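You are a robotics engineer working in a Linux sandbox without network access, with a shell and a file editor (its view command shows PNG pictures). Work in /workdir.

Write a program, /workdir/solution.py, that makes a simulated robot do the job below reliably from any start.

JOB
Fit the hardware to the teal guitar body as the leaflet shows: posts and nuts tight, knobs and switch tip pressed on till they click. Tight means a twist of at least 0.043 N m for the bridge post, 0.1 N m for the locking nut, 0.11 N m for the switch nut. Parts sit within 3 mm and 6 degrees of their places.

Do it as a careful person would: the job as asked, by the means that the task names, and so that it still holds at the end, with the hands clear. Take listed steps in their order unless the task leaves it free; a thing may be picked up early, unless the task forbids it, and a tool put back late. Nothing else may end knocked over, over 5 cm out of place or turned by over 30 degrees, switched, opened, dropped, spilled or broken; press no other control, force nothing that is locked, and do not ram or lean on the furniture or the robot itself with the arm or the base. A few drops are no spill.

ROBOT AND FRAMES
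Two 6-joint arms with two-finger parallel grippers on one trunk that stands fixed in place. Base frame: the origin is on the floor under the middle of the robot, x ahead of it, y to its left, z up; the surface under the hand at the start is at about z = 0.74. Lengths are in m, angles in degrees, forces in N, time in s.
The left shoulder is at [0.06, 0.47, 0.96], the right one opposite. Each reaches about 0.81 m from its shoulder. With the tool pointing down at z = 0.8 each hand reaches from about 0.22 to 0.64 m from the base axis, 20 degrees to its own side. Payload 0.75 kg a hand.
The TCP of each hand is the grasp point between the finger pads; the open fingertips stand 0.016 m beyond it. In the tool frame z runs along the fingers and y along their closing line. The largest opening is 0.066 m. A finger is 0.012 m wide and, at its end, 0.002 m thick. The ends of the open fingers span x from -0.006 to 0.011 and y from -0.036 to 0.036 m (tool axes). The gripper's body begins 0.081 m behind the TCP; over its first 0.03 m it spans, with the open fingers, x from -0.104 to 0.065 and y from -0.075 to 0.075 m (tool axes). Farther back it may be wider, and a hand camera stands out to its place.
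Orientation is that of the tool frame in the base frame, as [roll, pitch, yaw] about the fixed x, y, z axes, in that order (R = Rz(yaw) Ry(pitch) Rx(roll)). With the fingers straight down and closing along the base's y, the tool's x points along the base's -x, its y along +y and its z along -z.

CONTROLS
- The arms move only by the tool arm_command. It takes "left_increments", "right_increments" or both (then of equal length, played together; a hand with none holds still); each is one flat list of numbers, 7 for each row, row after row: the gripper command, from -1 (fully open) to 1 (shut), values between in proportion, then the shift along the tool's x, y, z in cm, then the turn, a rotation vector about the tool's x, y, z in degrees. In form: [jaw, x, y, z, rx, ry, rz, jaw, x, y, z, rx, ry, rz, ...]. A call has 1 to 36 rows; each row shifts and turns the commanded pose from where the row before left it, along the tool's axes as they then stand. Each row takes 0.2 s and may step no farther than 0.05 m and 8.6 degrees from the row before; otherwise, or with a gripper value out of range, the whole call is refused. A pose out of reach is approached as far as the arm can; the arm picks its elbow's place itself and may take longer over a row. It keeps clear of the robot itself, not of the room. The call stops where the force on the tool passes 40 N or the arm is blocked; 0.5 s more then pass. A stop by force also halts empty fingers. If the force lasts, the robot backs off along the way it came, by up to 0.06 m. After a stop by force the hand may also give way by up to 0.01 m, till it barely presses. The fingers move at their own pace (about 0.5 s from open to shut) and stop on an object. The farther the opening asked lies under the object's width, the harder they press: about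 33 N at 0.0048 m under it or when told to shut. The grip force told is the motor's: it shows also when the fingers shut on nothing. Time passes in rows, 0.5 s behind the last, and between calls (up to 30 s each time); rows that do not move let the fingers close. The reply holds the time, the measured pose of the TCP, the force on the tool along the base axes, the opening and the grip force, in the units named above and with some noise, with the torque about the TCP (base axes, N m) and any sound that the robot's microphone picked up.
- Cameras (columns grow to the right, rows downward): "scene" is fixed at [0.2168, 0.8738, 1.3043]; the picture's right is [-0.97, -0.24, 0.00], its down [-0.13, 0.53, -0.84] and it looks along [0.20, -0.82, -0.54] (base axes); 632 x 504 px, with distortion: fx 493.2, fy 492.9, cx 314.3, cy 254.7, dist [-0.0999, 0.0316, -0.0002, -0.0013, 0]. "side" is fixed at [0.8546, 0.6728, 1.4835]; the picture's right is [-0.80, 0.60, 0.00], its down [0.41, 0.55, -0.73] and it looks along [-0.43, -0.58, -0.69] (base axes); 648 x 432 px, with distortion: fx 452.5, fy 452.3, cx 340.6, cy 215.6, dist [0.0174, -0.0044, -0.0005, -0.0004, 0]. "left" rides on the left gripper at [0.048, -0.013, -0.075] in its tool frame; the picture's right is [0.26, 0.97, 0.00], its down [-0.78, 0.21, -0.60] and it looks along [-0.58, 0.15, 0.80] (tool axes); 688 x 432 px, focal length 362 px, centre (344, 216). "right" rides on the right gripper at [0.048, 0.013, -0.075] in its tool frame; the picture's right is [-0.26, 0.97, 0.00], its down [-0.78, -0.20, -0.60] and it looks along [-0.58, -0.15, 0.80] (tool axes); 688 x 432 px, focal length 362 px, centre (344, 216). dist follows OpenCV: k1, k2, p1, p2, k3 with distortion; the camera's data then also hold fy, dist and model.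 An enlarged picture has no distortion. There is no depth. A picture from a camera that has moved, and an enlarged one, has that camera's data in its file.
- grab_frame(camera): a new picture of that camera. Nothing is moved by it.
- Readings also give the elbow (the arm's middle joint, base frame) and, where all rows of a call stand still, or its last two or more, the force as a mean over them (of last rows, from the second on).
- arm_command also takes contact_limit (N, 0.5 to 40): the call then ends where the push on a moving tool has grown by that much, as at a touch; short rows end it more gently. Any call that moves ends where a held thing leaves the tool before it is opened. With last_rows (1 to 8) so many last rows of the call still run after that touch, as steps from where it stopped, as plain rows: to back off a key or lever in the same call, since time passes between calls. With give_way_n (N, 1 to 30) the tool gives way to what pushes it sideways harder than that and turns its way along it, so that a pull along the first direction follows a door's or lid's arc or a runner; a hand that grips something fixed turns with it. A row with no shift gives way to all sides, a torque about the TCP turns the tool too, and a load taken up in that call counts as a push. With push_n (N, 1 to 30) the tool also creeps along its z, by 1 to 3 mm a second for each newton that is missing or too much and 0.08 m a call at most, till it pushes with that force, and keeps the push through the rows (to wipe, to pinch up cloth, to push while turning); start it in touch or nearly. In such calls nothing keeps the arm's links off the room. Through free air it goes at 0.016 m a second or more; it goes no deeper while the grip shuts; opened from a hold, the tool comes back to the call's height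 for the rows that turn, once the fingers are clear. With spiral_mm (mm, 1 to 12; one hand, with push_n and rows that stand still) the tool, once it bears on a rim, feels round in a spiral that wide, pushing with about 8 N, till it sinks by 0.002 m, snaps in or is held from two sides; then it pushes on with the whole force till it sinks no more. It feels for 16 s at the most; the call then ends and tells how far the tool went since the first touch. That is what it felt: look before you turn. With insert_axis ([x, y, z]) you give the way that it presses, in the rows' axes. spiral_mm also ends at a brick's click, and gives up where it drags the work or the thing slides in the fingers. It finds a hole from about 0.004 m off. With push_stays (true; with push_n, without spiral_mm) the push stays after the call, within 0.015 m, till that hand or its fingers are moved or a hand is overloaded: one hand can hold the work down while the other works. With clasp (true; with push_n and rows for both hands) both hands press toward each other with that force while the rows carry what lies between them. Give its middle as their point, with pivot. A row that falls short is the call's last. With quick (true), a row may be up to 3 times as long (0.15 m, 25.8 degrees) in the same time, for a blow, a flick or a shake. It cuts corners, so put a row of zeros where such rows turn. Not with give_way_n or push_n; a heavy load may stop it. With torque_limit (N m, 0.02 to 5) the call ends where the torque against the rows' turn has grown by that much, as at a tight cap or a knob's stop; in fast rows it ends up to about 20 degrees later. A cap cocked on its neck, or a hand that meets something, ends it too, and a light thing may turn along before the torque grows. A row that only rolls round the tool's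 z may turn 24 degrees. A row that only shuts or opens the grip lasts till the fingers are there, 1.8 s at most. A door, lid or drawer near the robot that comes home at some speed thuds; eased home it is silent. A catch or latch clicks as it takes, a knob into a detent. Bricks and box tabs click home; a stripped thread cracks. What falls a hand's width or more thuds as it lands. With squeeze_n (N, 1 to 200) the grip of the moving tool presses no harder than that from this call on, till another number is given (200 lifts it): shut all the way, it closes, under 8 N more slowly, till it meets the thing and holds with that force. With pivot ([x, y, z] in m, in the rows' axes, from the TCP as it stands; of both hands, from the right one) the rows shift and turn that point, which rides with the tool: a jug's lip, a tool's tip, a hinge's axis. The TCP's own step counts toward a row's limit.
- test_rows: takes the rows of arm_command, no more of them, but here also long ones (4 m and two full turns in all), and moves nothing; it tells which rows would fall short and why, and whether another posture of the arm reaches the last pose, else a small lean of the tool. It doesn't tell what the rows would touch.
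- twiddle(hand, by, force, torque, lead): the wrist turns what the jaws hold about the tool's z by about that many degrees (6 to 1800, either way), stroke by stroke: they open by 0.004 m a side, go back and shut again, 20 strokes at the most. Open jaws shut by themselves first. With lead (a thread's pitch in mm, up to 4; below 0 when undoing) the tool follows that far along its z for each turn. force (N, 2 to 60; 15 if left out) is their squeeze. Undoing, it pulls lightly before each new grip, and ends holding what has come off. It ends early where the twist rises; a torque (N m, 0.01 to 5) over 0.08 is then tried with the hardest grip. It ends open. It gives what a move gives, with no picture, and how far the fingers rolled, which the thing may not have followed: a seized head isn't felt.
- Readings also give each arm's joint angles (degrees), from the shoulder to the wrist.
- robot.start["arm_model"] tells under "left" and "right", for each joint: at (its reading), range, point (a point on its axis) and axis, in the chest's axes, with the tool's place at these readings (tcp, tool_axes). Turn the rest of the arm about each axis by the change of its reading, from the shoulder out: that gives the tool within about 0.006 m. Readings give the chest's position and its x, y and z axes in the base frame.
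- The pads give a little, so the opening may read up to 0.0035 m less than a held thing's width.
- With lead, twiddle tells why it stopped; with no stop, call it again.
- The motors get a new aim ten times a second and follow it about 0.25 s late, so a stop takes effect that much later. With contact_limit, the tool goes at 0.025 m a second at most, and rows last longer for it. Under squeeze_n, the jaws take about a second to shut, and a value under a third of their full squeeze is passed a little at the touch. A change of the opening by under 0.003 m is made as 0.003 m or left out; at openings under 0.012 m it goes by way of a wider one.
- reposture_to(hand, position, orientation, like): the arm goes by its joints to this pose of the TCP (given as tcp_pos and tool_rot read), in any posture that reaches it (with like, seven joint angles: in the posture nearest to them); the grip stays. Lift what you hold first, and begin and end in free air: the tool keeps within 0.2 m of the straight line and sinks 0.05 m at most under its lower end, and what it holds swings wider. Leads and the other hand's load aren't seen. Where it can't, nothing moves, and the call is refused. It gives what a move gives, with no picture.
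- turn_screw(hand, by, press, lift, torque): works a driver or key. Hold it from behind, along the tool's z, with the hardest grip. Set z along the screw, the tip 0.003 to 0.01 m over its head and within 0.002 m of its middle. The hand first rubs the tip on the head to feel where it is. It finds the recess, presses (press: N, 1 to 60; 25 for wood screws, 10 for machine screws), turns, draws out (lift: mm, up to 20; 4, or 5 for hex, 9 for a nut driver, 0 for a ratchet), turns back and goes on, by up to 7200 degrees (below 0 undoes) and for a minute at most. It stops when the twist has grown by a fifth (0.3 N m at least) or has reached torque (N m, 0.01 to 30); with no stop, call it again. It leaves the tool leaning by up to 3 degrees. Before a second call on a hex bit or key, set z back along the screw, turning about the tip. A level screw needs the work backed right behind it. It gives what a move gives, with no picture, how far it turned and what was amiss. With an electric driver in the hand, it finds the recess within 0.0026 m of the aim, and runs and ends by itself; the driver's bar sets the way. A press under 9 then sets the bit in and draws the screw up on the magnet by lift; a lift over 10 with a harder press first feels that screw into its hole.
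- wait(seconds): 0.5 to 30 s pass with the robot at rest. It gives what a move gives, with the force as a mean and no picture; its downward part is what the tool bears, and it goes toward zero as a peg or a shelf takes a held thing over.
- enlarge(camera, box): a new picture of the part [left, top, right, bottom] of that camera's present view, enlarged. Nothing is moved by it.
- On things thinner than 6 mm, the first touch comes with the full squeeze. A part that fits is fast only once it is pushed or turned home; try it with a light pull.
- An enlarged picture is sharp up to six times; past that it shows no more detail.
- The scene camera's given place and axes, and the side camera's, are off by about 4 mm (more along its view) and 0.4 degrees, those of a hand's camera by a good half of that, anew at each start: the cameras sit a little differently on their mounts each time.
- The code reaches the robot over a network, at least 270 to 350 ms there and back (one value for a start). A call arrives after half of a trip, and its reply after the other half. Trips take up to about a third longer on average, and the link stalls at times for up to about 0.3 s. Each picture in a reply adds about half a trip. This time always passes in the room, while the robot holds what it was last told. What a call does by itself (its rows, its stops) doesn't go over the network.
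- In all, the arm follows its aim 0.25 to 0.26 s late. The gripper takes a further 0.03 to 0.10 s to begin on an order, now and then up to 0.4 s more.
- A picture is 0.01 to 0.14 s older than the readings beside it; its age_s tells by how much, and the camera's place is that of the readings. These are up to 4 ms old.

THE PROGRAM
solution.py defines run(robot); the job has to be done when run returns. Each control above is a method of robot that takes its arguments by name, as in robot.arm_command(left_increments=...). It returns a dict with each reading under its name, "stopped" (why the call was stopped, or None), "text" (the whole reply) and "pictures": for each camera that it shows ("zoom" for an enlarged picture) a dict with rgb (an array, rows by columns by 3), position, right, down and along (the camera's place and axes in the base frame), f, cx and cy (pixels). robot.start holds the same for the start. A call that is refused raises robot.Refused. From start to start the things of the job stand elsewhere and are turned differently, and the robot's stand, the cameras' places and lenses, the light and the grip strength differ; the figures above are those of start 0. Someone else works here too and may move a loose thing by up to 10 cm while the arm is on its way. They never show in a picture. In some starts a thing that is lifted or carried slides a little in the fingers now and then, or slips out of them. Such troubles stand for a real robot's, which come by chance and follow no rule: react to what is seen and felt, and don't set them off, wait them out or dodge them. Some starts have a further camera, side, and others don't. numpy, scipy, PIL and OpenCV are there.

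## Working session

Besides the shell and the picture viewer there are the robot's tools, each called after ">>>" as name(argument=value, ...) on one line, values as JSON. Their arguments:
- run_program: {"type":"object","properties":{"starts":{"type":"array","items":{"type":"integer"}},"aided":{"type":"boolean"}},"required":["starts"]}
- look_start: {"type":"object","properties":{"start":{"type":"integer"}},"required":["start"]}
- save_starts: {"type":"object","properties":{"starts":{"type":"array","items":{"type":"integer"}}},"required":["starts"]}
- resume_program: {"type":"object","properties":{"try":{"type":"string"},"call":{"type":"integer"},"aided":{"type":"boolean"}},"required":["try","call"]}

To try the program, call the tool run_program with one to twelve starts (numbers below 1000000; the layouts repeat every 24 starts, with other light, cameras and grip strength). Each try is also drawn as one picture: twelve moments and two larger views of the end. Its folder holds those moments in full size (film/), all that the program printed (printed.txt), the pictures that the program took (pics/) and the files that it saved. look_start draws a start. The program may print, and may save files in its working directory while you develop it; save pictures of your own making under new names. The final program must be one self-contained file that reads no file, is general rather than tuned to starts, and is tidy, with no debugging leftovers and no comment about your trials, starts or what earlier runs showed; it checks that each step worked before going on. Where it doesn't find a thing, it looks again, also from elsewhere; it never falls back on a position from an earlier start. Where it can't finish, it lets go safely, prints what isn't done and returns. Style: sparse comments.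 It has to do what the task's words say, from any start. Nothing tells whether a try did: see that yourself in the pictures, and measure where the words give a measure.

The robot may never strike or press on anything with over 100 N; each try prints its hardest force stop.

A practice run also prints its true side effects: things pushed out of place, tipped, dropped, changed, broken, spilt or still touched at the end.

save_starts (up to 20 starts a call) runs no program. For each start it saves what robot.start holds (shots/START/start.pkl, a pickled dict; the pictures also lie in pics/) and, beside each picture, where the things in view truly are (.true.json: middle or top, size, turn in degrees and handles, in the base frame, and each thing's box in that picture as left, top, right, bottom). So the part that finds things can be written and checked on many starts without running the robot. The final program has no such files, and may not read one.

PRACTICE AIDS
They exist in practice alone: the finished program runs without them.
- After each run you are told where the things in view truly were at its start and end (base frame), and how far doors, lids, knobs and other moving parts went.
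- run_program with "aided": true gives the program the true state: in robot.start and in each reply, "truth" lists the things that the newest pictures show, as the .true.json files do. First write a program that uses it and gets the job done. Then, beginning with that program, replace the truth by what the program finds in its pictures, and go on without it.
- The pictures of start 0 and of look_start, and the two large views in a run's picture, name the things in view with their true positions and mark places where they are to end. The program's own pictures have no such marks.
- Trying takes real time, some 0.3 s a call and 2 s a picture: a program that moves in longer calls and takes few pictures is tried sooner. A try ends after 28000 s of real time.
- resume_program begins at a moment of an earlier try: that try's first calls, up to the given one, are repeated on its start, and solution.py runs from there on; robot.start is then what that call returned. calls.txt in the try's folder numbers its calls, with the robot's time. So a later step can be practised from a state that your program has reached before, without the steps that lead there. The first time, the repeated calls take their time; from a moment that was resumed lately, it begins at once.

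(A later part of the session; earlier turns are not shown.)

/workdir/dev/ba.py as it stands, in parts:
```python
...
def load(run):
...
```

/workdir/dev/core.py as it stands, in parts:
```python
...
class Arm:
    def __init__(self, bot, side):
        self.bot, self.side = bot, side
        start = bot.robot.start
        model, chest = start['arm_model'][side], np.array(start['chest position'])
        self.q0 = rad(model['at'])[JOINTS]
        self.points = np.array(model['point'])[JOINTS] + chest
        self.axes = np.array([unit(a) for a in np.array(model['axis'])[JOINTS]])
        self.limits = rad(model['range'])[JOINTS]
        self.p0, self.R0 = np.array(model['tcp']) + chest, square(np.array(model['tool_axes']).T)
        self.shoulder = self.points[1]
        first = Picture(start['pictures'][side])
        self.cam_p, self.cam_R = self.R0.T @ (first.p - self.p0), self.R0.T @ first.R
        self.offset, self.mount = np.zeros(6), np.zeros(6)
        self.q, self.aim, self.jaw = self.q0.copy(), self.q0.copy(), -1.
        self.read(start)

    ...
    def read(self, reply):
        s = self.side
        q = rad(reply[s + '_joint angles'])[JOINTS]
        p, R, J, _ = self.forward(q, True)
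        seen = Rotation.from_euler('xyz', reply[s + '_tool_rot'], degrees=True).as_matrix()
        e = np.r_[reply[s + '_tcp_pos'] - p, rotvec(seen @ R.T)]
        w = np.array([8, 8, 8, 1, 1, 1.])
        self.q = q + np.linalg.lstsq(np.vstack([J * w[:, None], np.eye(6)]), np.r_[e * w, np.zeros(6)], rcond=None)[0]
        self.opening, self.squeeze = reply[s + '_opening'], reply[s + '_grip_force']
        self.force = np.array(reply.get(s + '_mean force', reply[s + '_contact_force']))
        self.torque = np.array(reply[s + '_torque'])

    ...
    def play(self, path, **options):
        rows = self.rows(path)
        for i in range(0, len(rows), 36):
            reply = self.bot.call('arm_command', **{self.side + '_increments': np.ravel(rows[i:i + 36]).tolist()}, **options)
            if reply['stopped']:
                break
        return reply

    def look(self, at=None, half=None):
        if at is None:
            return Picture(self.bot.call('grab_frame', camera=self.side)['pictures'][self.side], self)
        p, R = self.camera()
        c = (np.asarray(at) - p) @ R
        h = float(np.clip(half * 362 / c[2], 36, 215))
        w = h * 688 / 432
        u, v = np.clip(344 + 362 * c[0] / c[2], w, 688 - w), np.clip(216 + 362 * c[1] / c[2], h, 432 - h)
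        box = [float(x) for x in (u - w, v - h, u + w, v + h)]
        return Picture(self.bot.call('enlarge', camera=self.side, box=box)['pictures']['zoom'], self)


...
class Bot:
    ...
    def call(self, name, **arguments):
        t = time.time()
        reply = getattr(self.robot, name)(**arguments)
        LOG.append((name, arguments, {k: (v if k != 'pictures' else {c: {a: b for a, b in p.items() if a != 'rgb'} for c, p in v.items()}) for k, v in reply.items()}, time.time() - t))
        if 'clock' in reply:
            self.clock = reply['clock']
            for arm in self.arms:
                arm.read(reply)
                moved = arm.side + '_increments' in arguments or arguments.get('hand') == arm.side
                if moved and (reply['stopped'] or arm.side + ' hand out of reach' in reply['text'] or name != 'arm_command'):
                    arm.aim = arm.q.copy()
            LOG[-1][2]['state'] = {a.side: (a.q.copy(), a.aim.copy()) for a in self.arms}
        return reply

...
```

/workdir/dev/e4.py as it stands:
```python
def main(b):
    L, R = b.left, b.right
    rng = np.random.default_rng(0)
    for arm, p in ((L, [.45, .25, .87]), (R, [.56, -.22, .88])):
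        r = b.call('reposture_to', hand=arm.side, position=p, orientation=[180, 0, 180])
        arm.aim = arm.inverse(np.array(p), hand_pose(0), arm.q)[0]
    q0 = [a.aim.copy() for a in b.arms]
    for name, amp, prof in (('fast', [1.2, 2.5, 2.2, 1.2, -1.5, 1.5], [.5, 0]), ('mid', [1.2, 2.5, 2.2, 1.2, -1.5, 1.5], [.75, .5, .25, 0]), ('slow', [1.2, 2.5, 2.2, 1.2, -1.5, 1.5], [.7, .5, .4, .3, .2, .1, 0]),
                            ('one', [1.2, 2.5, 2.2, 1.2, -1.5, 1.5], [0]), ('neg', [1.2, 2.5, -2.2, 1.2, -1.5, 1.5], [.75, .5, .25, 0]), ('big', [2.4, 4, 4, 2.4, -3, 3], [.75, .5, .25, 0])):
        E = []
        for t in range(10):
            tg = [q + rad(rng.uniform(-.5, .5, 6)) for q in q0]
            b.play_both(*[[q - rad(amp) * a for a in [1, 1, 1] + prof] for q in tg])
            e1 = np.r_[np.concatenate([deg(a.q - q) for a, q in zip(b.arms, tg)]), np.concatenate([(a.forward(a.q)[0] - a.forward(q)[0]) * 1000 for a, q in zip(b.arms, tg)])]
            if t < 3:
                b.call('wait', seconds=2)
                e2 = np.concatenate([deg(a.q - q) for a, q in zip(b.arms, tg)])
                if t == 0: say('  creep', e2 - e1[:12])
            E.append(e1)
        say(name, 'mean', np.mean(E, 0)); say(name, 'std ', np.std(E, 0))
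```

View /workdir/pics/t.png

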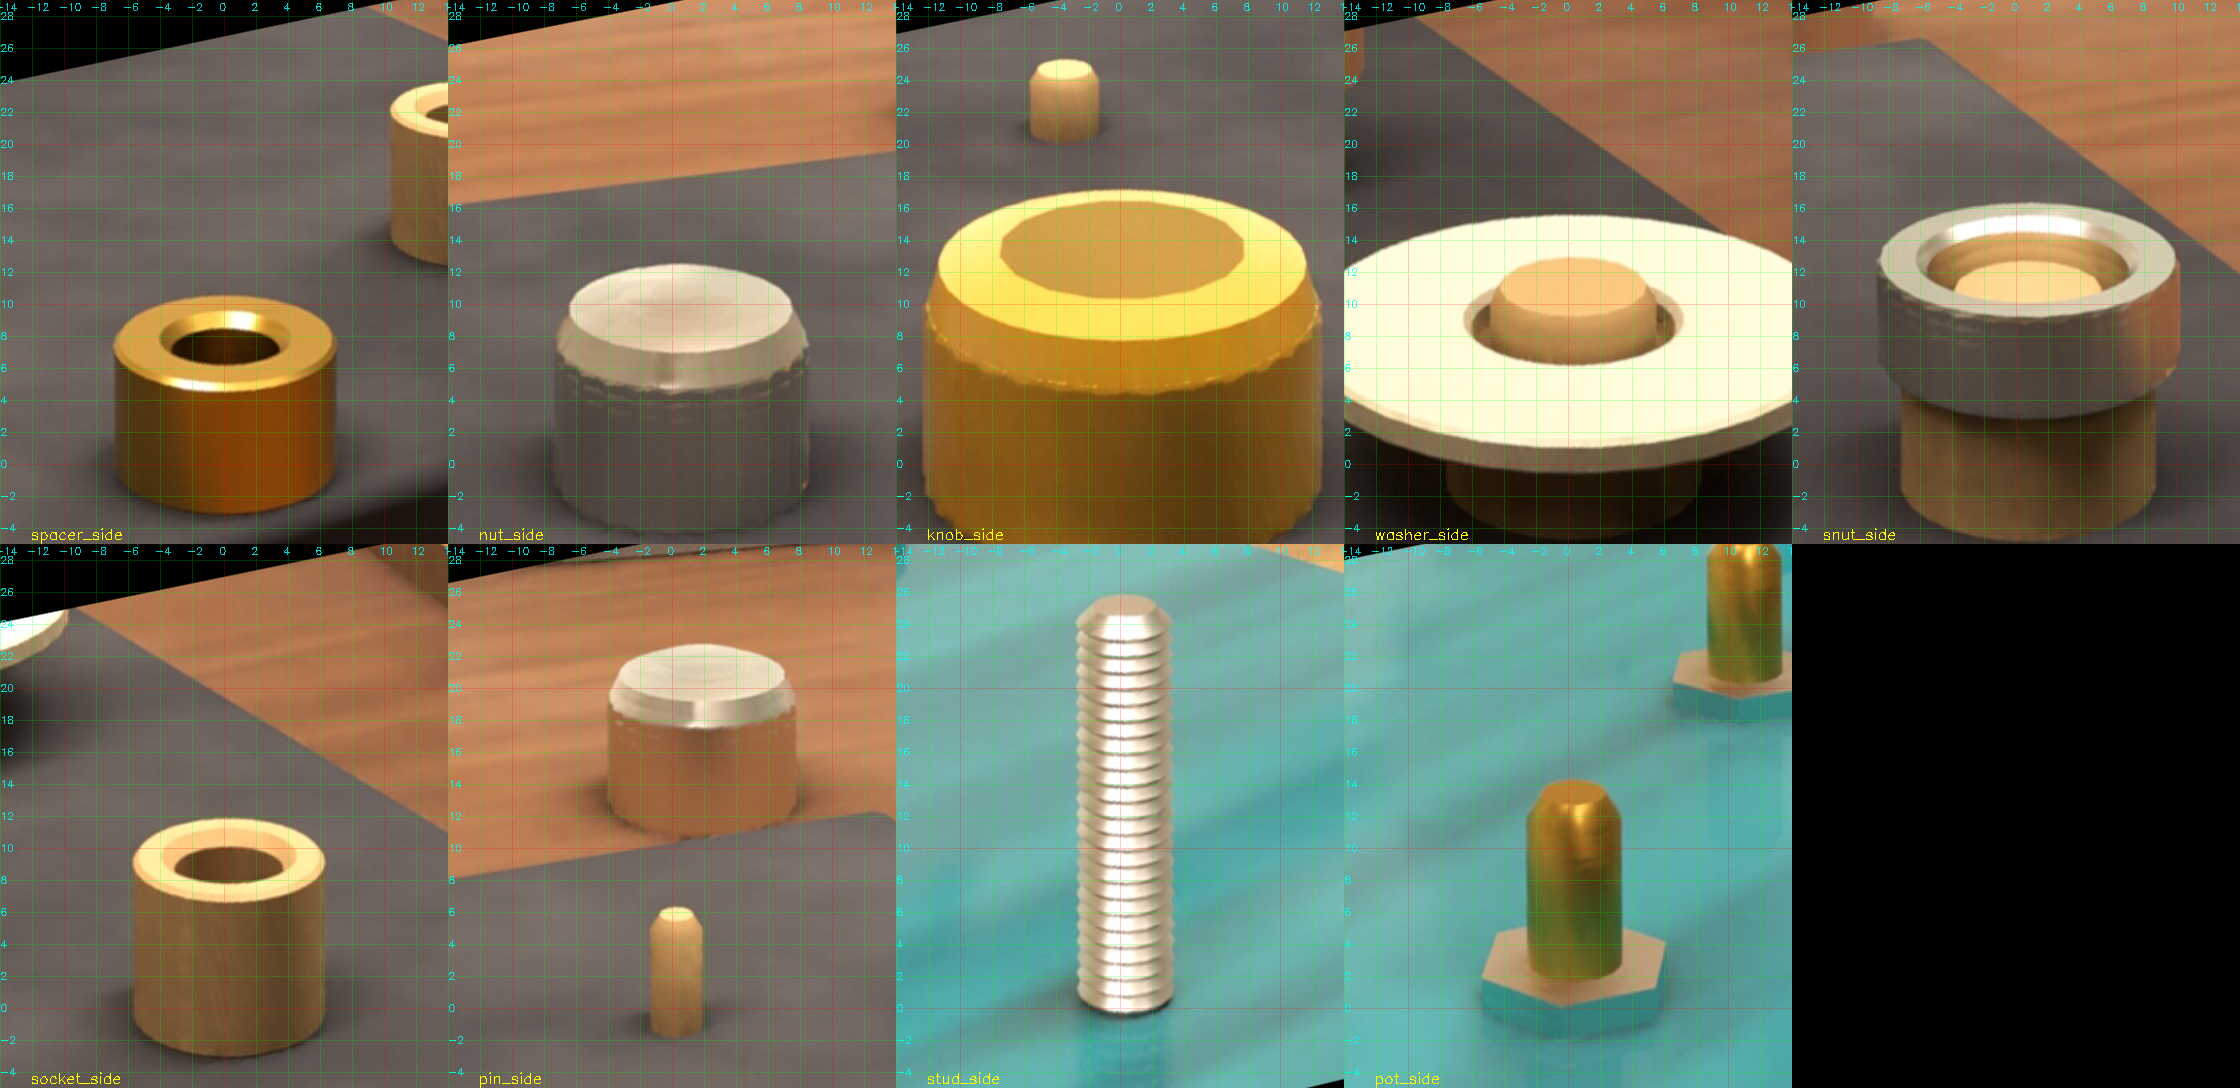

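```bash
cd /workdir; mkdir -p src; cat > src/p1_core.py <<'EOF'
"""Fits the hardware to the teal guitar body in the order of the leaflet."""
import cv2
import numpy as np
from scipy.spatial.transform import Rotation

MM = 0.001
UP = np.array([0., 0., 1.])
JOINTS = [0, 1, 3, 4, 5, 6]
WIDE = 0.066
rad, deg, norm = np.radians, np.degrees, np.linalg.norm


class Trouble(Exception):
    """A step did not work and may be tried again."""


# ---------------------------------------------------------------- geometry

def unit(v):
    v = np.asarray(v, float)
    return v / np.maximum(norm(v, axis=-1, keepdims=True), 1e-12)


def turn(v):
    return Rotation.from_rotvec(v).as_matrix()


def rotvec(R):
    return Rotation.from_matrix(R).as_rotvec()


def about(k, angle):
    c, s = np.cos(angle), np.sin(angle)
    i, j = (k + 1) % 3, (k + 2) % 3
    R = np.zeros(np.shape(angle) + (3, 3))
    R[..., k, k], R[..., i, i], R[..., j, j], R[..., j, i], R[..., i, j] = 1, c, c, s, -s
    return R


def flip(R):
    return np.swapaxes(R, -1, -2)


def apply(R, v):
    return (R @ np.asarray(v, float)[..., None])[..., 0]


def square(M):
    U, _, V = np.linalg.svd(M)
    return U @ V


def heading(a):
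    return np.array([np.cos(rad(a)), np.sin(rad(a)), 0.])


def bearing(v):
    return deg(np.arctan2(v[..., 1], v[..., 0]))


def wrap(a):
    return (a + 180) % 360 - 180


def angle_between(a, b):
    return deg(np.arccos(np.clip(np.sum(unit(a) * unit(b), -1), -1, 1)))


def hand_axes(yaw=0., lean=0., roll=0.):
    """Fingers down and swung forward by lean, the camera looking toward the bearing yaw."""
    return about(2, rad(yaw)) @ about(0, rad(roll)) @ about(1, rad(180 - np.asarray(lean, float)))


class Pose:
    def __init__(self, p=(0, 0, 0), R=np.eye(3)):
        self.p, self.R = np.array(p, float), np.array(R, float)

    def __matmul__(self, other):
        if isinstance(other, Pose):
            return Pose(self.p + apply(self.R, other.p), self.R @ other.R)
        return self.p + apply(self.R, other)

    def __add__(self, shift):
        return Pose(self.p + shift, self.R)

    def __getitem__(self, i):
        shape = np.broadcast_shapes(self.p.shape[:-1], self.R.shape[:-2])
        return Pose(np.broadcast_to(self.p, shape + (3,))[i], np.broadcast_to(self.R, shape + (3, 3))[i])

    @property
    def inv(self):
        return Pose(-apply(flip(self.R), self.p), flip(self.R))

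    @property
    def axis(self):
        return self.R[..., 2]

    def turned(self, R, point):
        return Pose(point + apply(R, self.p - point), R @ self.R)


# ---------------------------------------------------------------- pictures

class Picture:
    def __init__(self, rgb, f, centre, pose):
        self.rgb, self.f, self.c, self.pose = rgb, f, np.array(centre, float), pose
        self.fingers, self.levels = [], {}

    def project(self, X):
        c = (np.asarray(X) - self.pose.p) @ self.pose.R
        return c[..., :2] / np.maximum(c[..., 2:], 1e-4) * self.f + self.c

    def ray(self, uv):
        uv = (np.asarray(uv, float) - self.c) / self.f
        return np.concatenate([uv, np.ones_like(uv[..., :1])], -1) @ self.pose.R.T

    def on_level(self, uv, z):
        d = self.ray(uv)
        return self.pose.p + d * (z - self.pose.p[2]) / np.minimum(d[..., 2:], -1e-3)

    def grain(self, X):
        """Size of a pixel at X."""
        return max((X - self.pose.p) @ self.pose.axis, 0.02) / self.f

    def free(self):
        """Mask of what the fingers leave in view."""
        if 'free' not in self.levels:
            mask = np.zeros(self.rgb.shape[:2], np.uint8)
            mask[2:-2, 2:-2] = 1
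            for corners in self.fingers:
                uv = np.clip(corners[:, :2] / np.maximum(corners[:, 2:], 5 * MM) * self.f + self.c, -3e4, 3e4)
                cv2.fillConvexPoly(mask, cv2.convexHull(uv.astype(np.int32)), 0)
            self.levels['free'] = mask
        return self.levels['free']

    def sees(self, X):
        uv = np.round(self.project(X)).astype(int)
        h, w = self.rgb.shape[:2]
        return self.free()[np.clip(uv[..., 1], 0, h - 1), np.clip(uv[..., 0], 0, w - 1)] > 0

    def shrunk(self, factor):
        """A smaller copy that carries its colour gradients."""
        key = max(0, int(round(2 * np.log2(factor))))
        if key not in self.levels:
            s = 2 ** (-key / 2)
            blurred = cv2.GaussianBlur(self.rgb.astype(np.float32), (0, 0), 0.8 / s)
            size = (int(self.rgb.shape[1] * s), int(self.rgb.shape[0] * s))
            small = Picture(cv2.warpAffine(blurred, np.array([[s, 0, 0], [0, s, 0]]), size), self.f * s, self.c * s, self.pose)
            small.fingers = self.fingers
            gx, gy = (cv2.Sobel(small.rgb, cv2.CV_32F, *d, scale=1 / 8) for d in ((1, 0), (0, 1)))
            small.tensor = np.dstack([(gx * gx).mean(2), (gx * gy).mean(2), (gy * gy).mean(2)])
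            self.levels[key] = small
        return self.levels[key]


# ---------------------------------------------------------------- arms

class Arm:
    LOW = rad([-120, -60, 22, -140, 14, -167])
    HIGH = rad([120, 66, 150, 140, 122, 167])

    def __init__(self, bot, side):
        self.bot, self.side, self.sign = bot, side, 1 if side == 'right' else -1
        start = bot.robot.start
        model = start['arm_model'][side]
        points, q = np.array(model['point']), rad(model['at'])[JOINTS]
        self.shoulder = points[1] + start['chest position']
        upper = points[3] - points[1]
        self.links = norm(upper), norm(points[5] - points[3]), norm(model['tcp'] - points[5])
        self.crank = np.arctan2(upper @ heading(deg(self.sign * q[0])), upper[2]) - q[1]
        tool = Pose(np.add(model['tcp'], start['chest position']), square(np.array(model['tool_axes']).T))
        self.lens = tool.inv @ camera_pose(start['pictures'][side])
        self.offset, self.mount = np.zeros(6), np.zeros(6)
        self.sag = np.zeros(6)
        self.jaw, self.held = -1., None
        self.read(start)
        self.aim = self.q.copy()

    def skeleton(self, q):
        swing = about(2, self.sign * q[..., 0])
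        elbow = self.shoulder + self.links[0] * (swing @ about(1, q[..., 1] + self.crank))[..., 2]
        R = swing @ about(1, q[..., 1] + q[..., 2])
        wrist = elbow + self.links[1] * R[..., 2]
        R = R @ about(2, self.sign * q[..., 3]) @ about(1, q[..., 4]) @ about(2, self.sign * q[..., 5])
        return elbow, wrist, Pose(wrist + self.links[2] * R[..., 2], R)

    def forward(self, q):
        return self.skeleton(np.asarray(q))[2]

    def inverse(self, pose):
        a, b, c = self.links
        w = pose.p - c * pose.axis - self.shoulder
        swing, d = np.arctan2(w[..., 1], w[..., 0]), norm(w, axis=-1)
        bend = np.arccos(np.clip((d * d - a * a - b * b) / (2 * a * b), -1, 1))
        lift = np.arccos(w[..., 2] / d) - np.arctan2(b * np.sin(bend), a + b * np.cos(bend))
        M = flip(about(2, swing) @ about(1, lift + bend)) @ pose.R
        return np.stack([self.sign * swing, lift - self.crank, bend + self.crank,
                         self.sign * np.arctan2(M[..., 1, 2], M[..., 0, 2]), np.arccos(np.clip(M[..., 2, 2], -1, 1)),
                         self.sign * np.arctan2(M[..., 2, 1], -M[..., 2, 0])], -1)

    def tool(self, q=None):
        """Where the tool truly is at these readings."""
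        return self.forward((self.q if q is None else q) + self.offset)

    def solve(self, pose):
        return self.inverse(pose) - self.offset

    def room(self, q):
        """Degrees to the nearest joint limit."""
        return deg(np.minimum(q - self.LOW, self.HIGH - q).min(-1))

    def eye(self):
        return Pose(self.lens.p + self.mount[:3], turn(self.mount[3:]) @ self.lens.R)

    def jacobian(self, q):
        here, there = self.forward(q), self.forward(q + 1e-5 * np.eye(6))
        return np.c_[there.p - here.p, rotvec(there.R @ here.R.T)].T / 1e-5

    def read(self, reply):
        s = self.side
        q = rad(reply[s + '_joint angles'])[JOINTS]
        pose = self.forward(q)
        seen = Rotation.from_euler('xyz', reply[s + '_tool_rot'], degrees=True).as_matrix()
        weight = np.array([8, 8, 8, 1, 1, 1.])
        miss = np.r_[reply[s + '_tcp_pos'] - pose.p, rotvec(seen @ pose.R.T)]
        A = np.vstack([self.jacobian(q) * weight[:, None], np.eye(6)])
        self.q = q + np.linalg.lstsq(A, np.r_[miss * weight, np.zeros(6)], rcond=None)[0]
        self.opening, self.squeeze = reply[s + '_opening'], reply[s + '_grip_force']
        self.force = np.array(reply.get(s + '_mean force', reply[s + '_contact_force']))
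        self.torque = np.array(reply[s + '_torque'])

    def rows(self, path, quick=False):
        """Tool increments along a list of joint aims; a number in the list sets the jaw's opening."""
        rows, reach = [], 2.9 if quick else 0.96
        for q in path:
            if np.ndim(q) == 0:
                self.jaw = float(np.clip(1 - 2 * q / WIDE, -1, 1))
                continue
            whole = self.forward(self.aim).inv @ self.forward(q)
            n = int(1.1 * max(norm(whole.p) / 0.05, deg(norm(rotvec(whole.R))) / 8.6) / reach) + 1
            poses = self.forward(np.linspace(self.aim, q, n + 1))
            steps = poses[:-1].inv @ poses[1:]
            rows += np.c_[np.full(n, self.jaw), steps.p * 100, deg(rotvec(steps.R))].tolist()
            self.aim = np.array(q)
        return rows

    def play(self, path, **options):
        return self.bot.play({self: path}, **options)

    def look(self, at=None, half=0.):
        """A picture from the hand camera, enlarged to half a height of half round the point at."""
        if at is None:
            data = self.bot.call('grab_frame', camera=self.side)['pictures'][self.side]
        else:
            c = (self.tool() @ self.eye()).inv @ at
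            c[2] = max(c[2], 0.03)
            h = np.clip(half * 362 / c[2], 36, 215)
            w = h * 688 / 432
            u, v = np.clip(344 + 362 * c[0] / c[2], w, 688 - w), np.clip(216 + 362 * c[1] / c[2], h, 432 - h)
            box = [float(x) for x in (u - w, v - h, u + w, v + h)]
            data = self.bot.call('enlarge', camera=self.side, box=box)['pictures']['zoom']
        self.q = self.inverse(camera_pose(data) @ self.lens.inv)
        picture = Picture(data['rgb'], data['f'], (data['cx'] - 0.5, data['cy'] - 0.5), None)
        picture.arm, picture.q, picture.opening = self, self.q.copy(), self.opening
        return self.place_picture(picture)

    def place_picture(self, picture):
        picture.tool = self.tool(picture.q)
        picture.pose, picture.levels = picture.tool @ self.eye(), {}
        picture.fingers = [self.eye().inv @ corners for corners in finger_hulls(picture.opening)]
        return picture


def camera_pose(data):
    return Pose(data['position'], square(np.array([data['right'], data['down'], data['along']]).T))


class Bot:
    def __init__(self, robot):
        self.robot = robot
        self.left, self.right = self.arms = Arm(self, 'left'), Arm(self, 'right')

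    def call(self, name, **arguments):
        reply = getattr(self.robot, name)(**arguments)
        if 'clock' in reply:
            for arm in self.arms:
                arm.read(reply)
                moved = arm.side + '_increments' in arguments or arguments.get('hand') == arm.side
                if moved and (reply['stopped'] or name != 'arm_command' or arm.side + ' hand out of reach' in reply['text']):
                    arm.aim = arm.q.copy()
        return reply

    def play(self, paths, **options):
        rows = {arm: arm.rows(path, options.get('quick', False)) for arm, path in paths.items()}
        n = max(map(len, rows.values()))
        for arm, own in rows.items():
            own += [[arm.jaw] + [0.] * 6] * (n - len(own))
        for i in range(0, n, 36):
            chunk = {arm.side + '_increments': np.ravel(own[i:i + 36]).tolist() for arm, own in rows.items()}
            reply = self.call('arm_command', **chunk, **options)
            if reply['stopped'] or 'out of reach' in reply['text']:
                for arm, own in rows.items():
                    arm.jaw = own[min(i + 35, n - 1)][0]
                break
        return reply
EOF
cat > src/p2_vision.py <<'EOF'


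# ---------------------------------------------------------------- edge models

class Turned:
    """A solid of revolution, from its outline of (radius, height) in mm, walked with the inside on the left."""

    def __init__(self, outline, faint=()):
        self.outline = np.array(outline, float) * MM
        self.faint = faint
        self.radius, self.height = self.outline.max(0)
        self.solid = np.zeros((600, 250), np.uint8)
        cv2.fillPoly(self.solid, [np.round(self.outline * 1e4 + [10, 100]).astype(np.int32)], 1)
        self.solid[:, :11] = self.solid[:, 11:12]
        self.solid = cv2.erode(self.solid, np.ones((3, 3), np.uint8))

    def edges(self, eye, step):
        """Points and tangents of the creases and silhouettes that show from eye."""
        points, tangents = [], []
        for i, ((r, z), (r1, z1)) in enumerate(zip(self.outline, np.roll(self.outline, -1, 0))):
            if r > 0 and i not in self.faint:
                a = np.linspace(0, 2 * np.pi, max(8, int(2 * np.pi * r / step)), endpoint=False)
                points.append(np.c_[r * np.cos(a), r * np.sin(a), np.full(len(a), z)])
                tangents.append(np.c_[-np.sin(a), np.cos(a), 0 * a])
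            if z1 - z > 0.9 * MM and r > 0:
                c = (r + (r1 - r) / (z1 - z) * (eye[2] - z)) / max(norm(eye[:2]), 1e-6)
                n = max(1, int(np.hypot(r1 - r, z1 - z) / step))
                for side in (-1, 1) if abs(c) < 1 else ():
                    out = heading(bearing(eye) + side * deg(np.arccos(c)))
                    foot, along = out * r + UP * z, out * (r1 - r) + UP * (z1 - z)
                    points.append(foot + along * (np.arange(n)[:, None] + 0.5) / n)
                    tangents.append(np.tile(unit(along), (n, 1)))
        points, tangents = np.vstack(points), np.vstack(tangents)
        seen = ~self.hides(points, eye)
        return points[seen], tangents[seen]

    def hides(self, points, eye):
        march = np.r_[0.2, 0.4, 0.7, np.arange(1, 36, 0.7)] * MM
        X = points[:, None] + unit(eye - points)[:, None] * march[:, None]
        r = np.clip(np.hypot(X[..., 0], X[..., 1]) * 1e4 + 10.5, 0, 249).astype(int)
        return self.solid[np.clip(X[..., 2] * 1e4 + 100.5, 0, 599).astype(int), r].any(1)


class Drawn:
    """Closed curves that show from above, each an array of points in mm."""

    def __init__(self, *curves):
        self.curves = [np.array(c, float) * MM for c in curves]
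        self.cache = {}

    def edges(self, eye, step):
        if step not in self.cache:
            points, tangents = [], []
            for curve in self.curves:
                closed = np.vstack([curve, curve[:1]])
                run = np.r_[0, np.cumsum(norm(np.diff(closed, axis=0), axis=1))]
                n = max(6, int(run[-1] / step))
                s = (np.arange(n) + 0.5) * run[-1] / n
                i = np.searchsorted(run, s) - 1
                along = unit(closed[i + 1] - closed[i])
                points.append(closed[i] + along * (s - run[i])[:, None])
                tangents.append(along)
            self.cache[step] = np.vstack(points), np.vstack(tangents)
        return self.cache[step]


class Group:
    def __init__(self, *members):
        self.members = [(shape, np.array(at, float) * MM) for shape, at in members]

    def edges(self, eye, step):
        found = [(shape.edges(eye - at, step), at) for shape, at in self.members]
        return np.vstack([e[0] + at for e, at in found]), np.vstack([e[1] for e, at in found])


def circle(x, y, z, r):
    a = np.linspace(0, 2 * np.pi, 32, endpoint=False)
    return np.c_[x + r * np.cos(a), y + r * np.sin(a), 0 * a + z]


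def oblong(x, y, z, length, width, corner):
    a = rad(np.arange(4)[:, None] * 90 + np.linspace(0, 90, 9)).ravel()
    sx, sy = np.repeat([1, -1, -1, 1], 9), np.repeat([1, 1, -1, -1], 9)
    points = np.c_[x + sx * (length / 2 - corner) + corner * np.cos(a), y + sy * (width / 2 - corner) + corner * np.sin(a), 0 * a + z]
    return points[norm(points - np.roll(points, 1, 0), axis=1) > 1e-6]


# ---------------------------------------------------------------- fitting

def edge_strength(tensor, nx, ny):
    across = tensor[..., 0] * nx * nx + 2 * tensor[..., 1] * nx * ny + tensor[..., 2] * ny * ny
    along = tensor[..., 0] + tensor[..., 2] - across
    return np.maximum(np.sqrt(np.maximum(across, 0)) - 1.5 * np.sqrt(np.maximum(along, 0)), 0)


def saturate(strength):
    return strength ** 2 / (strength ** 2 + 5.)


def outline_in(picture, shape, pose, step):
    """The model's edge points in the room and in the picture, with their normals there."""
    points, tangents = shape.edges(pose.inv @ picture.pose.p, step)
    X = pose @ points
    uv = picture.project(X)
    t = unit(picture.project(X + tangents @ pose.R.T * 1e-4) - uv)
    return X, uv, np.c_[t[:, 1], -t[:, 0]]


def probe(picture, shape, pose, slack, step):
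    """Seeks the nearest picture edge across each model edge; gives its distance and how well it matches."""
    small = picture.shrunk(slack / 1.6 / picture.grain(pose.p))
    X, uv, n = outline_in(small, shape, pose, step)
    seen = small.sees(X)
    X, uv, n = X[seen], uv[seen], n[seen]
    if len(X) < 6:
        return None
    grain = (X - small.pose.p) @ small.pose.axis / small.f
    spread = max(slack / np.median(grain), 0.7)
    offsets = np.linspace(-3, 3, 19) * spread
    taps = (uv[:, None] + n[:, None] * offsets[:, None]).astype(np.float32)
    s = edge_strength(cv2.remap(small.tensor, taps, None, cv2.INTER_LINEAR), n[:, :1], n[:, 1:])
    a, b, c = s[:, :-2], s[:, 1:-1], s[:, 2:]
    d = offsets[1:-1] + spread / 3 * np.clip(0.5 * (a - c) / np.minimum(a - 2 * b + c, -1e-6), -0.5, 0.5)
    match = saturate(b) * ((b >= a) & (b >= c)) * np.exp(-0.5 * (d / spread) ** 2)
    i = np.arange(len(X)), match.argmax(1)
    across = n @ small.pose.R[:, :2].T
    rays = X - small.pose.p
    slope = across - small.pose.axis * (np.sum(across * rays, 1) / (rays @ small.pose.axis))[:, None]
    return X, slope, d[i] * grain, match[i], seen.mean()


def freedom(*ways):
    """Rows of (shift, turn) that a fit may use, each scaled to one standard deviation."""
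    return np.array([np.r_[way * size, 0, 0, 0] if kind == 'shift' else np.r_[0, 0, 0, way * rad(size)]
                     for kind, way, size in ((k, np.array(w, float), s) for k, w, s in ways)])


def level_freedom(shift=0.01, height=0., yaw=0.):
    return freedom(('shift', (1, 0, 0), shift), ('shift', (0, 1, 0), shift), ('shift', UP, height), ('turn', UP, yaw))


def fit(pictures, shape, pose, ways, slacks=(0.8, 0.5, 0.3, 0.2, 0.15), step=0.6 * MM, pivot=None):
    """Refines a pose against the pictures; gives it with the share of its edges that match and that show."""
    start, x = pose, np.zeros(len(ways))
    pivot = start.p if pivot is None else pivot
    for slack in [*slacks, slacks[-1]]:
        found = [f for f in (probe(p, shape, pose, slack * MM, step) for p in pictures) if f]
        if not found:
            return start, 0., 0.
        X, slope, d, match = (np.concatenate([f[k] for f in found]) for k in range(4))
        A = np.c_[slope, np.cross(X - pivot - (x @ ways)[:3], slope)] @ ways.T
        dx = np.zeros(len(ways))
        for _ in range(3):
            w = match / (1 + ((d - A @ dx) / (0.6 * slack * MM)) ** 2) / (2 * slack * MM) ** 2
            dx = np.linalg.solve(A.T * w @ A + np.eye(len(ways)), A.T @ (w * d) - x)
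        x += dx
        move = x @ ways
        pose = start.turned(turn(move[3:]), pivot) + move[:3]
    return pose, float(match.mean()), float(np.mean([f[4] for f in found]))


def responses(small):
    if 'responses' not in small.levels:
        maps = [saturate(edge_strength(small.tensor, np.cos(a), np.sin(a))) for a in np.arange(12) * np.pi / 12]
        clutter = cv2.blur(np.mean(maps, 0).astype(np.float32), (7, 7))
        free = small.free() > 0
        small.levels['responses'] = [np.pad(np.where(free, m - clutter, 0.12).astype(np.float32), 400, constant_values=0.05) for m in maps]
    return small.levels['responses']


def slide(picture, shape, pose, reach, grain=0.45 * MM, step=1. * MM):
    """Slides the model's picture about by up to reach; gives the best score and the pose on the same level."""
    small = picture.shrunk(grain / picture.grain(pose.p))
    X, uv, n = outline_in(small, shape, pose, step)
    r = int(min(reach / small.grain(pose.p), 150)) + 1
    maps, total = responses(small), np.zeros((2 * r + 1, 2 * r + 1), np.float32)
    kinds = np.round(np.arctan2(n[:, 1], n[:, 0]) * 12 / np.pi).astype(int) % 12
    corners = np.clip(np.round(uv).astype(int) + 400 - r, 0, np.array(maps[0].shape[::-1]) - 2 * r - 1)
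    for k, (u, v) in zip(kinds, corners):
        total += maps[k][v:v + 2 * r + 1, u:u + 2 * r + 1]
    _, best, _, at = cv2.minMaxLoc(total)
    middle = X.mean(0)
    moved = small.on_level(small.project(middle) + at - r, middle[2])
    return best / len(X), pose + (moved - middle)
EOF
cat > src/p3_models.py <<'EOF'


# ---------------------------------------------------------------- shapes

def finger_hulls(opening):
    return []


POST = Turned([(0, 0), (1.6, 0), (2.5, 1.3), (2.5, 8), (8, 8), (8, 12), (2, 12), (2, 20.5), (1.1, 22), (0, 22)])
SPACER = Turned([(4.2, 0), (7, 0), (7, 7.6), (6.6, 8), (4.2, 8), (3.5, 7.3), (3.5, 0.7)])
NUT = Turned([(4.2, 0), (7.9, 0), (7.9, 8.3), (7, 10.3), (0, 11.5), (0, 8), (3.3, 8), (3.3, 0.8)])
KNOB = Turned([(4.2, 0), (12.4, 0), (12.4, 10), (11.5, 12.7), (7.6, 13.6), (0, 13.6), (0, 9), (3.3, 9), (3.3, 0.8)])
WASHER = Turned([(6.5, 0), (17, 0), (17, 1.5), (16.7, 1.8), (6.9, 1.8), (6.5, 1.4)])
SWITCH_NUT = Turned([(7, 0), (9.4, 0), (9.4, 5.7), (9.1, 6), (7, 6), (6.3, 5.3), (6.3, 0.7)])
SOCKET = Turned([(3.5, 0), (6, 0), (6, 9.8), (5.8, 10), (4.2, 10), (3.5, 9.3)])
STUD = Turned([(0, 0), (2.9, 0), (2.9, 23.3), (2, 24.5), (0, 24.5)])
POT = Turned([(0, 2), (3, 2), (3, 12), (2, 13.5), (0, 13.5)])
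TIP = Turned([(2.4, 0), (4.2, 0), (4.2, 9), (4.6, 12), (4.4, 14.5), (3, 16), (0, 16), (0, 8), (1.8, 8), (1.8, .6)])
EOF
cat > dev/off.py <<'EOF'
import sys,pickle,glob,cv2,time,numpy as np
np.set_printoptions(precision=2,suppress=True,linewidth=200)
for f in sorted(glob.glob('/workdir/src/p*.py')): exec(compile(open(f).read(),f,'exec'))
class Fake: pass
def fakebot(n):
    r=Fake(); r.start=pickle.load(open(f'/workdir/shots/{n}/start.pkl','rb')); return Bot(r)
def shots(run,only=None):
    out=[]
    for i,s in enumerate(pickle.load(open(run+'/shots.pkl','rb'))):
        if only and not any(o in s['name'] for o in only): continue
        f=glob.glob('%s/s%03d_*'%(run,i))[0]
        p=Picture(cv2.imread(f)[:,:,::-1].copy(),s['f'],s['c'],Pose(s['p'],s['R'])); p.i=i
        p.__dict__.update({k:v for k,v in s.items() if k not in('p','R','tool')})
        if 'tool' in s:
            p.tool=Pose(*s['tool']); p.fingers=[(p.pose.inv@p.tool)@c for c in finger_hulls(p.opening)]
        out.append(p)
    return out
def draw(pic,shape=None,pose=None,im=None,col=(0,255,0),step=.6e-3,text=None):
    if im is None: im=np.ascontiguousarray(pic.rgb[:,:,::-1]).astype(np.uint8)
    if shape is not None:
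        for u in outline_in(pic,shape,pose,step)[1]:
            if abs(u).max()<3000: cv2.circle(im,(int(u[0]*16),int(u[1]*16)),14,col,-1,cv2.LINE_AA,4)
    if text: cv2.putText(im,text,(125,20),0,.6,(0,255,255),2)
    return im
def grid(ims,cols,s=1,crop=0,out='/workdir/pics/t.png'):
    ims=[i[:,crop:i.shape[1]-crop] for i in ims]
    if s!=1: ims=[cv2.resize(i,None,fx=s,fy=s,interpolation=cv2.INTER_AREA) for i in ims]
    h=max(i.shape[0] for i in ims); w=max(i.shape[1] for i in ims)
    ims=[np.pad(i,((0,h-i.shape[0]),(0,w-i.shape[1]),(0,0))) for i in ims]
    while len(ims)%cols: ims.append(ims[0]*0)
    cv2.imwrite(out,np.vstack([np.hstack(ims[i:i+cols]) for i in range(0,len(ims),cols)]))
def rect(pic,O,a,b,ea,eb,k=16,step=2):
    xs=np.arange(-ea,ea,1/k); ys=np.arange(eb[1],eb[0],-1/k)
    P=O+xs[None,:,None]*a/1000+ys[:,None,None]*b/1000
    im=cv2.remap(pic.rgb[:,:,::-1],pic.project(P).astype(np.float32),None,cv2.INTER_LINEAR); g=im.copy()
    for x in range(-int(ea//step)*step,int(ea)+1,step):
        u=int((x+ea)*k); cv2.line(g,(u,0),(u,len(ys)),(0,255,0) if x%(5*step) else (0,0,255)); cv2.putText(im,str(x),(u-5,10),0,.33,(255,255,0))
    for y in range(-int(-eb[0]//step)*step,int(eb[1])+1,step):
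        v=int((eb[1]-y)*k); cv2.line(g,(0,v),(len(xs),v),(0,255,0) if y%(5*step) else (0,0,255)); cv2.putText(im,str(y),(0,v+3),0,.33,(255,255,0))
    im=cv2.addWeighted(im,.8,g,.2,0); cv2.putText(im,getattr(pic,'name',''),(30,len(ys)-5),0,.5,(0,255,255)); return im
def tri(pics,uvs):
    A=np.zeros((3,3));b=np.zeros(3)
    for p,uv in zip(pics,uvs):
        d=unit(p.ray(uv)); M=np.eye(3)-np.outer(d,d); A+=M;b+=M@p.pose.p
    return np.linalg.solve(A,b)
def side(pic,O,ea=12,eb=(-6,20),**k):
    d=unit((O-pic.pose.p)*[1,1,0]); return rect(pic,np.array(O),np.cross(d,UP),UP,ea,eb,**k)
EOF
rm dev/rect.py; python3 - <<'EOF'
exec(open('dev/off.py').read())
b=fakebot(18)
for a in b.arms:
    m=b.robot.start['arm_model'][a.side]; q=rad(m['at'])[JOINTS]; P=a.forward(q)
    print(np.array(a.links)*1000,deg(a.crank),(P.p-m['tcp']-[0,0,.96])*1000,deg(rotvec(P.R@np.array(m['tool_axes']))),deg(a.inverse(P)-q),a.lens.p*1000)
S=shots('runs/008_start18'); ims=[]
for i,sh,z in [(4,SPACER,.75),(6,NUT,.75),(8,KNOB,.75),(10,WASHER,.758),(12,SWITCH_NUT,.757),(14,SOCKET,.75),(20,STUD,.789),(22,POT,.789)]:
    t=time.time()
    sc,P=slide(S[i],sh,Pose(np.r_[S[i].at[:2],z]),.008)
    P,m,v=fit(S[i:i+1],sh,P,level_freedom())
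    P2,m2,v=fit(S[i:i+2],sh,P,level_freedom(height=.002))
    print(S[i].name,round(sc,2),P.p*1000,round(m,2),P2.p*1000,round(m2,2),round(time.time()-t,2))
    ims+=[draw(S[i],sh,P),draw(S[i+1],sh,P2)]
for i,z in[(0,.758),(2,.747)]:
    t=time.time()
    c=[slide(S[i],POST,Pose(np.r_[S[i].at[:2],z],about(2,rad(a))@about(1,rad(e)))@Pose([0,0,-.01]),.008) for a in range(0,360,12) for e in(53,90,124)]
    sc,P=max(c,key=lambda x:x[0])
    W=freedom(('shift',(1,0,0),.01),('shift',(0,1,0),.01),('shift',UP,.001),('turn',P.R[:,0],10),('turn',P.R[:,1],10))
    P,m,v=fit(S[i:i+2],POST,P,W,pivot=P@[0,0,.01]); print(sc,m,(P@[0,0,.01])*1000,angle_between(P.axis,UP),time.time()-t); ims+=[draw(S[i],POST,P),draw(S[i+1],POST,P)]
grid(ims,5,.85,120)
EOF
```

```text
[305.88 299.95 199.74] 11.231771790455145 [-0.22 -0.13  0.11] [-0.01  0.04 -0.05] [ 0. -0.  0.  0. -0.  0.] [ 48.02 -11.98 -75.38]
[305.86 299.97 199.75] 11.227735148652664 [-0.13 -0.15  0.08] [-0.    0.04  0.04] [ 0.  0. -0.  0. -0.  0.] [ 47.48  12.02 -75.27]
spacer_top 0.7 [346.19 247.95 750.  ] 0.71 [346.28 247.93 749.8 ] 0.74 0.3
nut_top 0.6 [575.3  246.48 750.  ] 0.61 [575.52 246.44 749.46] 0.46 0.37
knob_top 0.76 [427.01 285.69 750.  ] 0.78 [427.05 285.63 749.88] 0.75 0.44
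washer_top 0.74 [482.94 211.97 758.  ] 0.65 [483.09 211.76 757.46] 0.55 0.43
snut_top 0.67 [541.38 211.4  757.  ] 0.74 [541.44 211.39 756.86] 0.51 0.38
socket_top 0.71 [425.08 211.76 750.  ] 0.79 [425.31 211.64 749.4 ] 0.66 0.37
stud_top 0.61 [446.75  17.56 789.  ] 0.65 [446.34  17.64 789.71] 0.66 0.36
pot_top 0.56 [369.35  10.73 789.  ] 0.65 [368.94  10.91 789.14] 0.51 0.3
0.3388887229540669 0.385842092972563 [526.44 273.51 757.05] 88.66208165526945 0.7093193531036377
0.4183202801328717 0.4787312790600973 [462.77 388.17 746.38] 123.8694776200692 0.696812629699707
```

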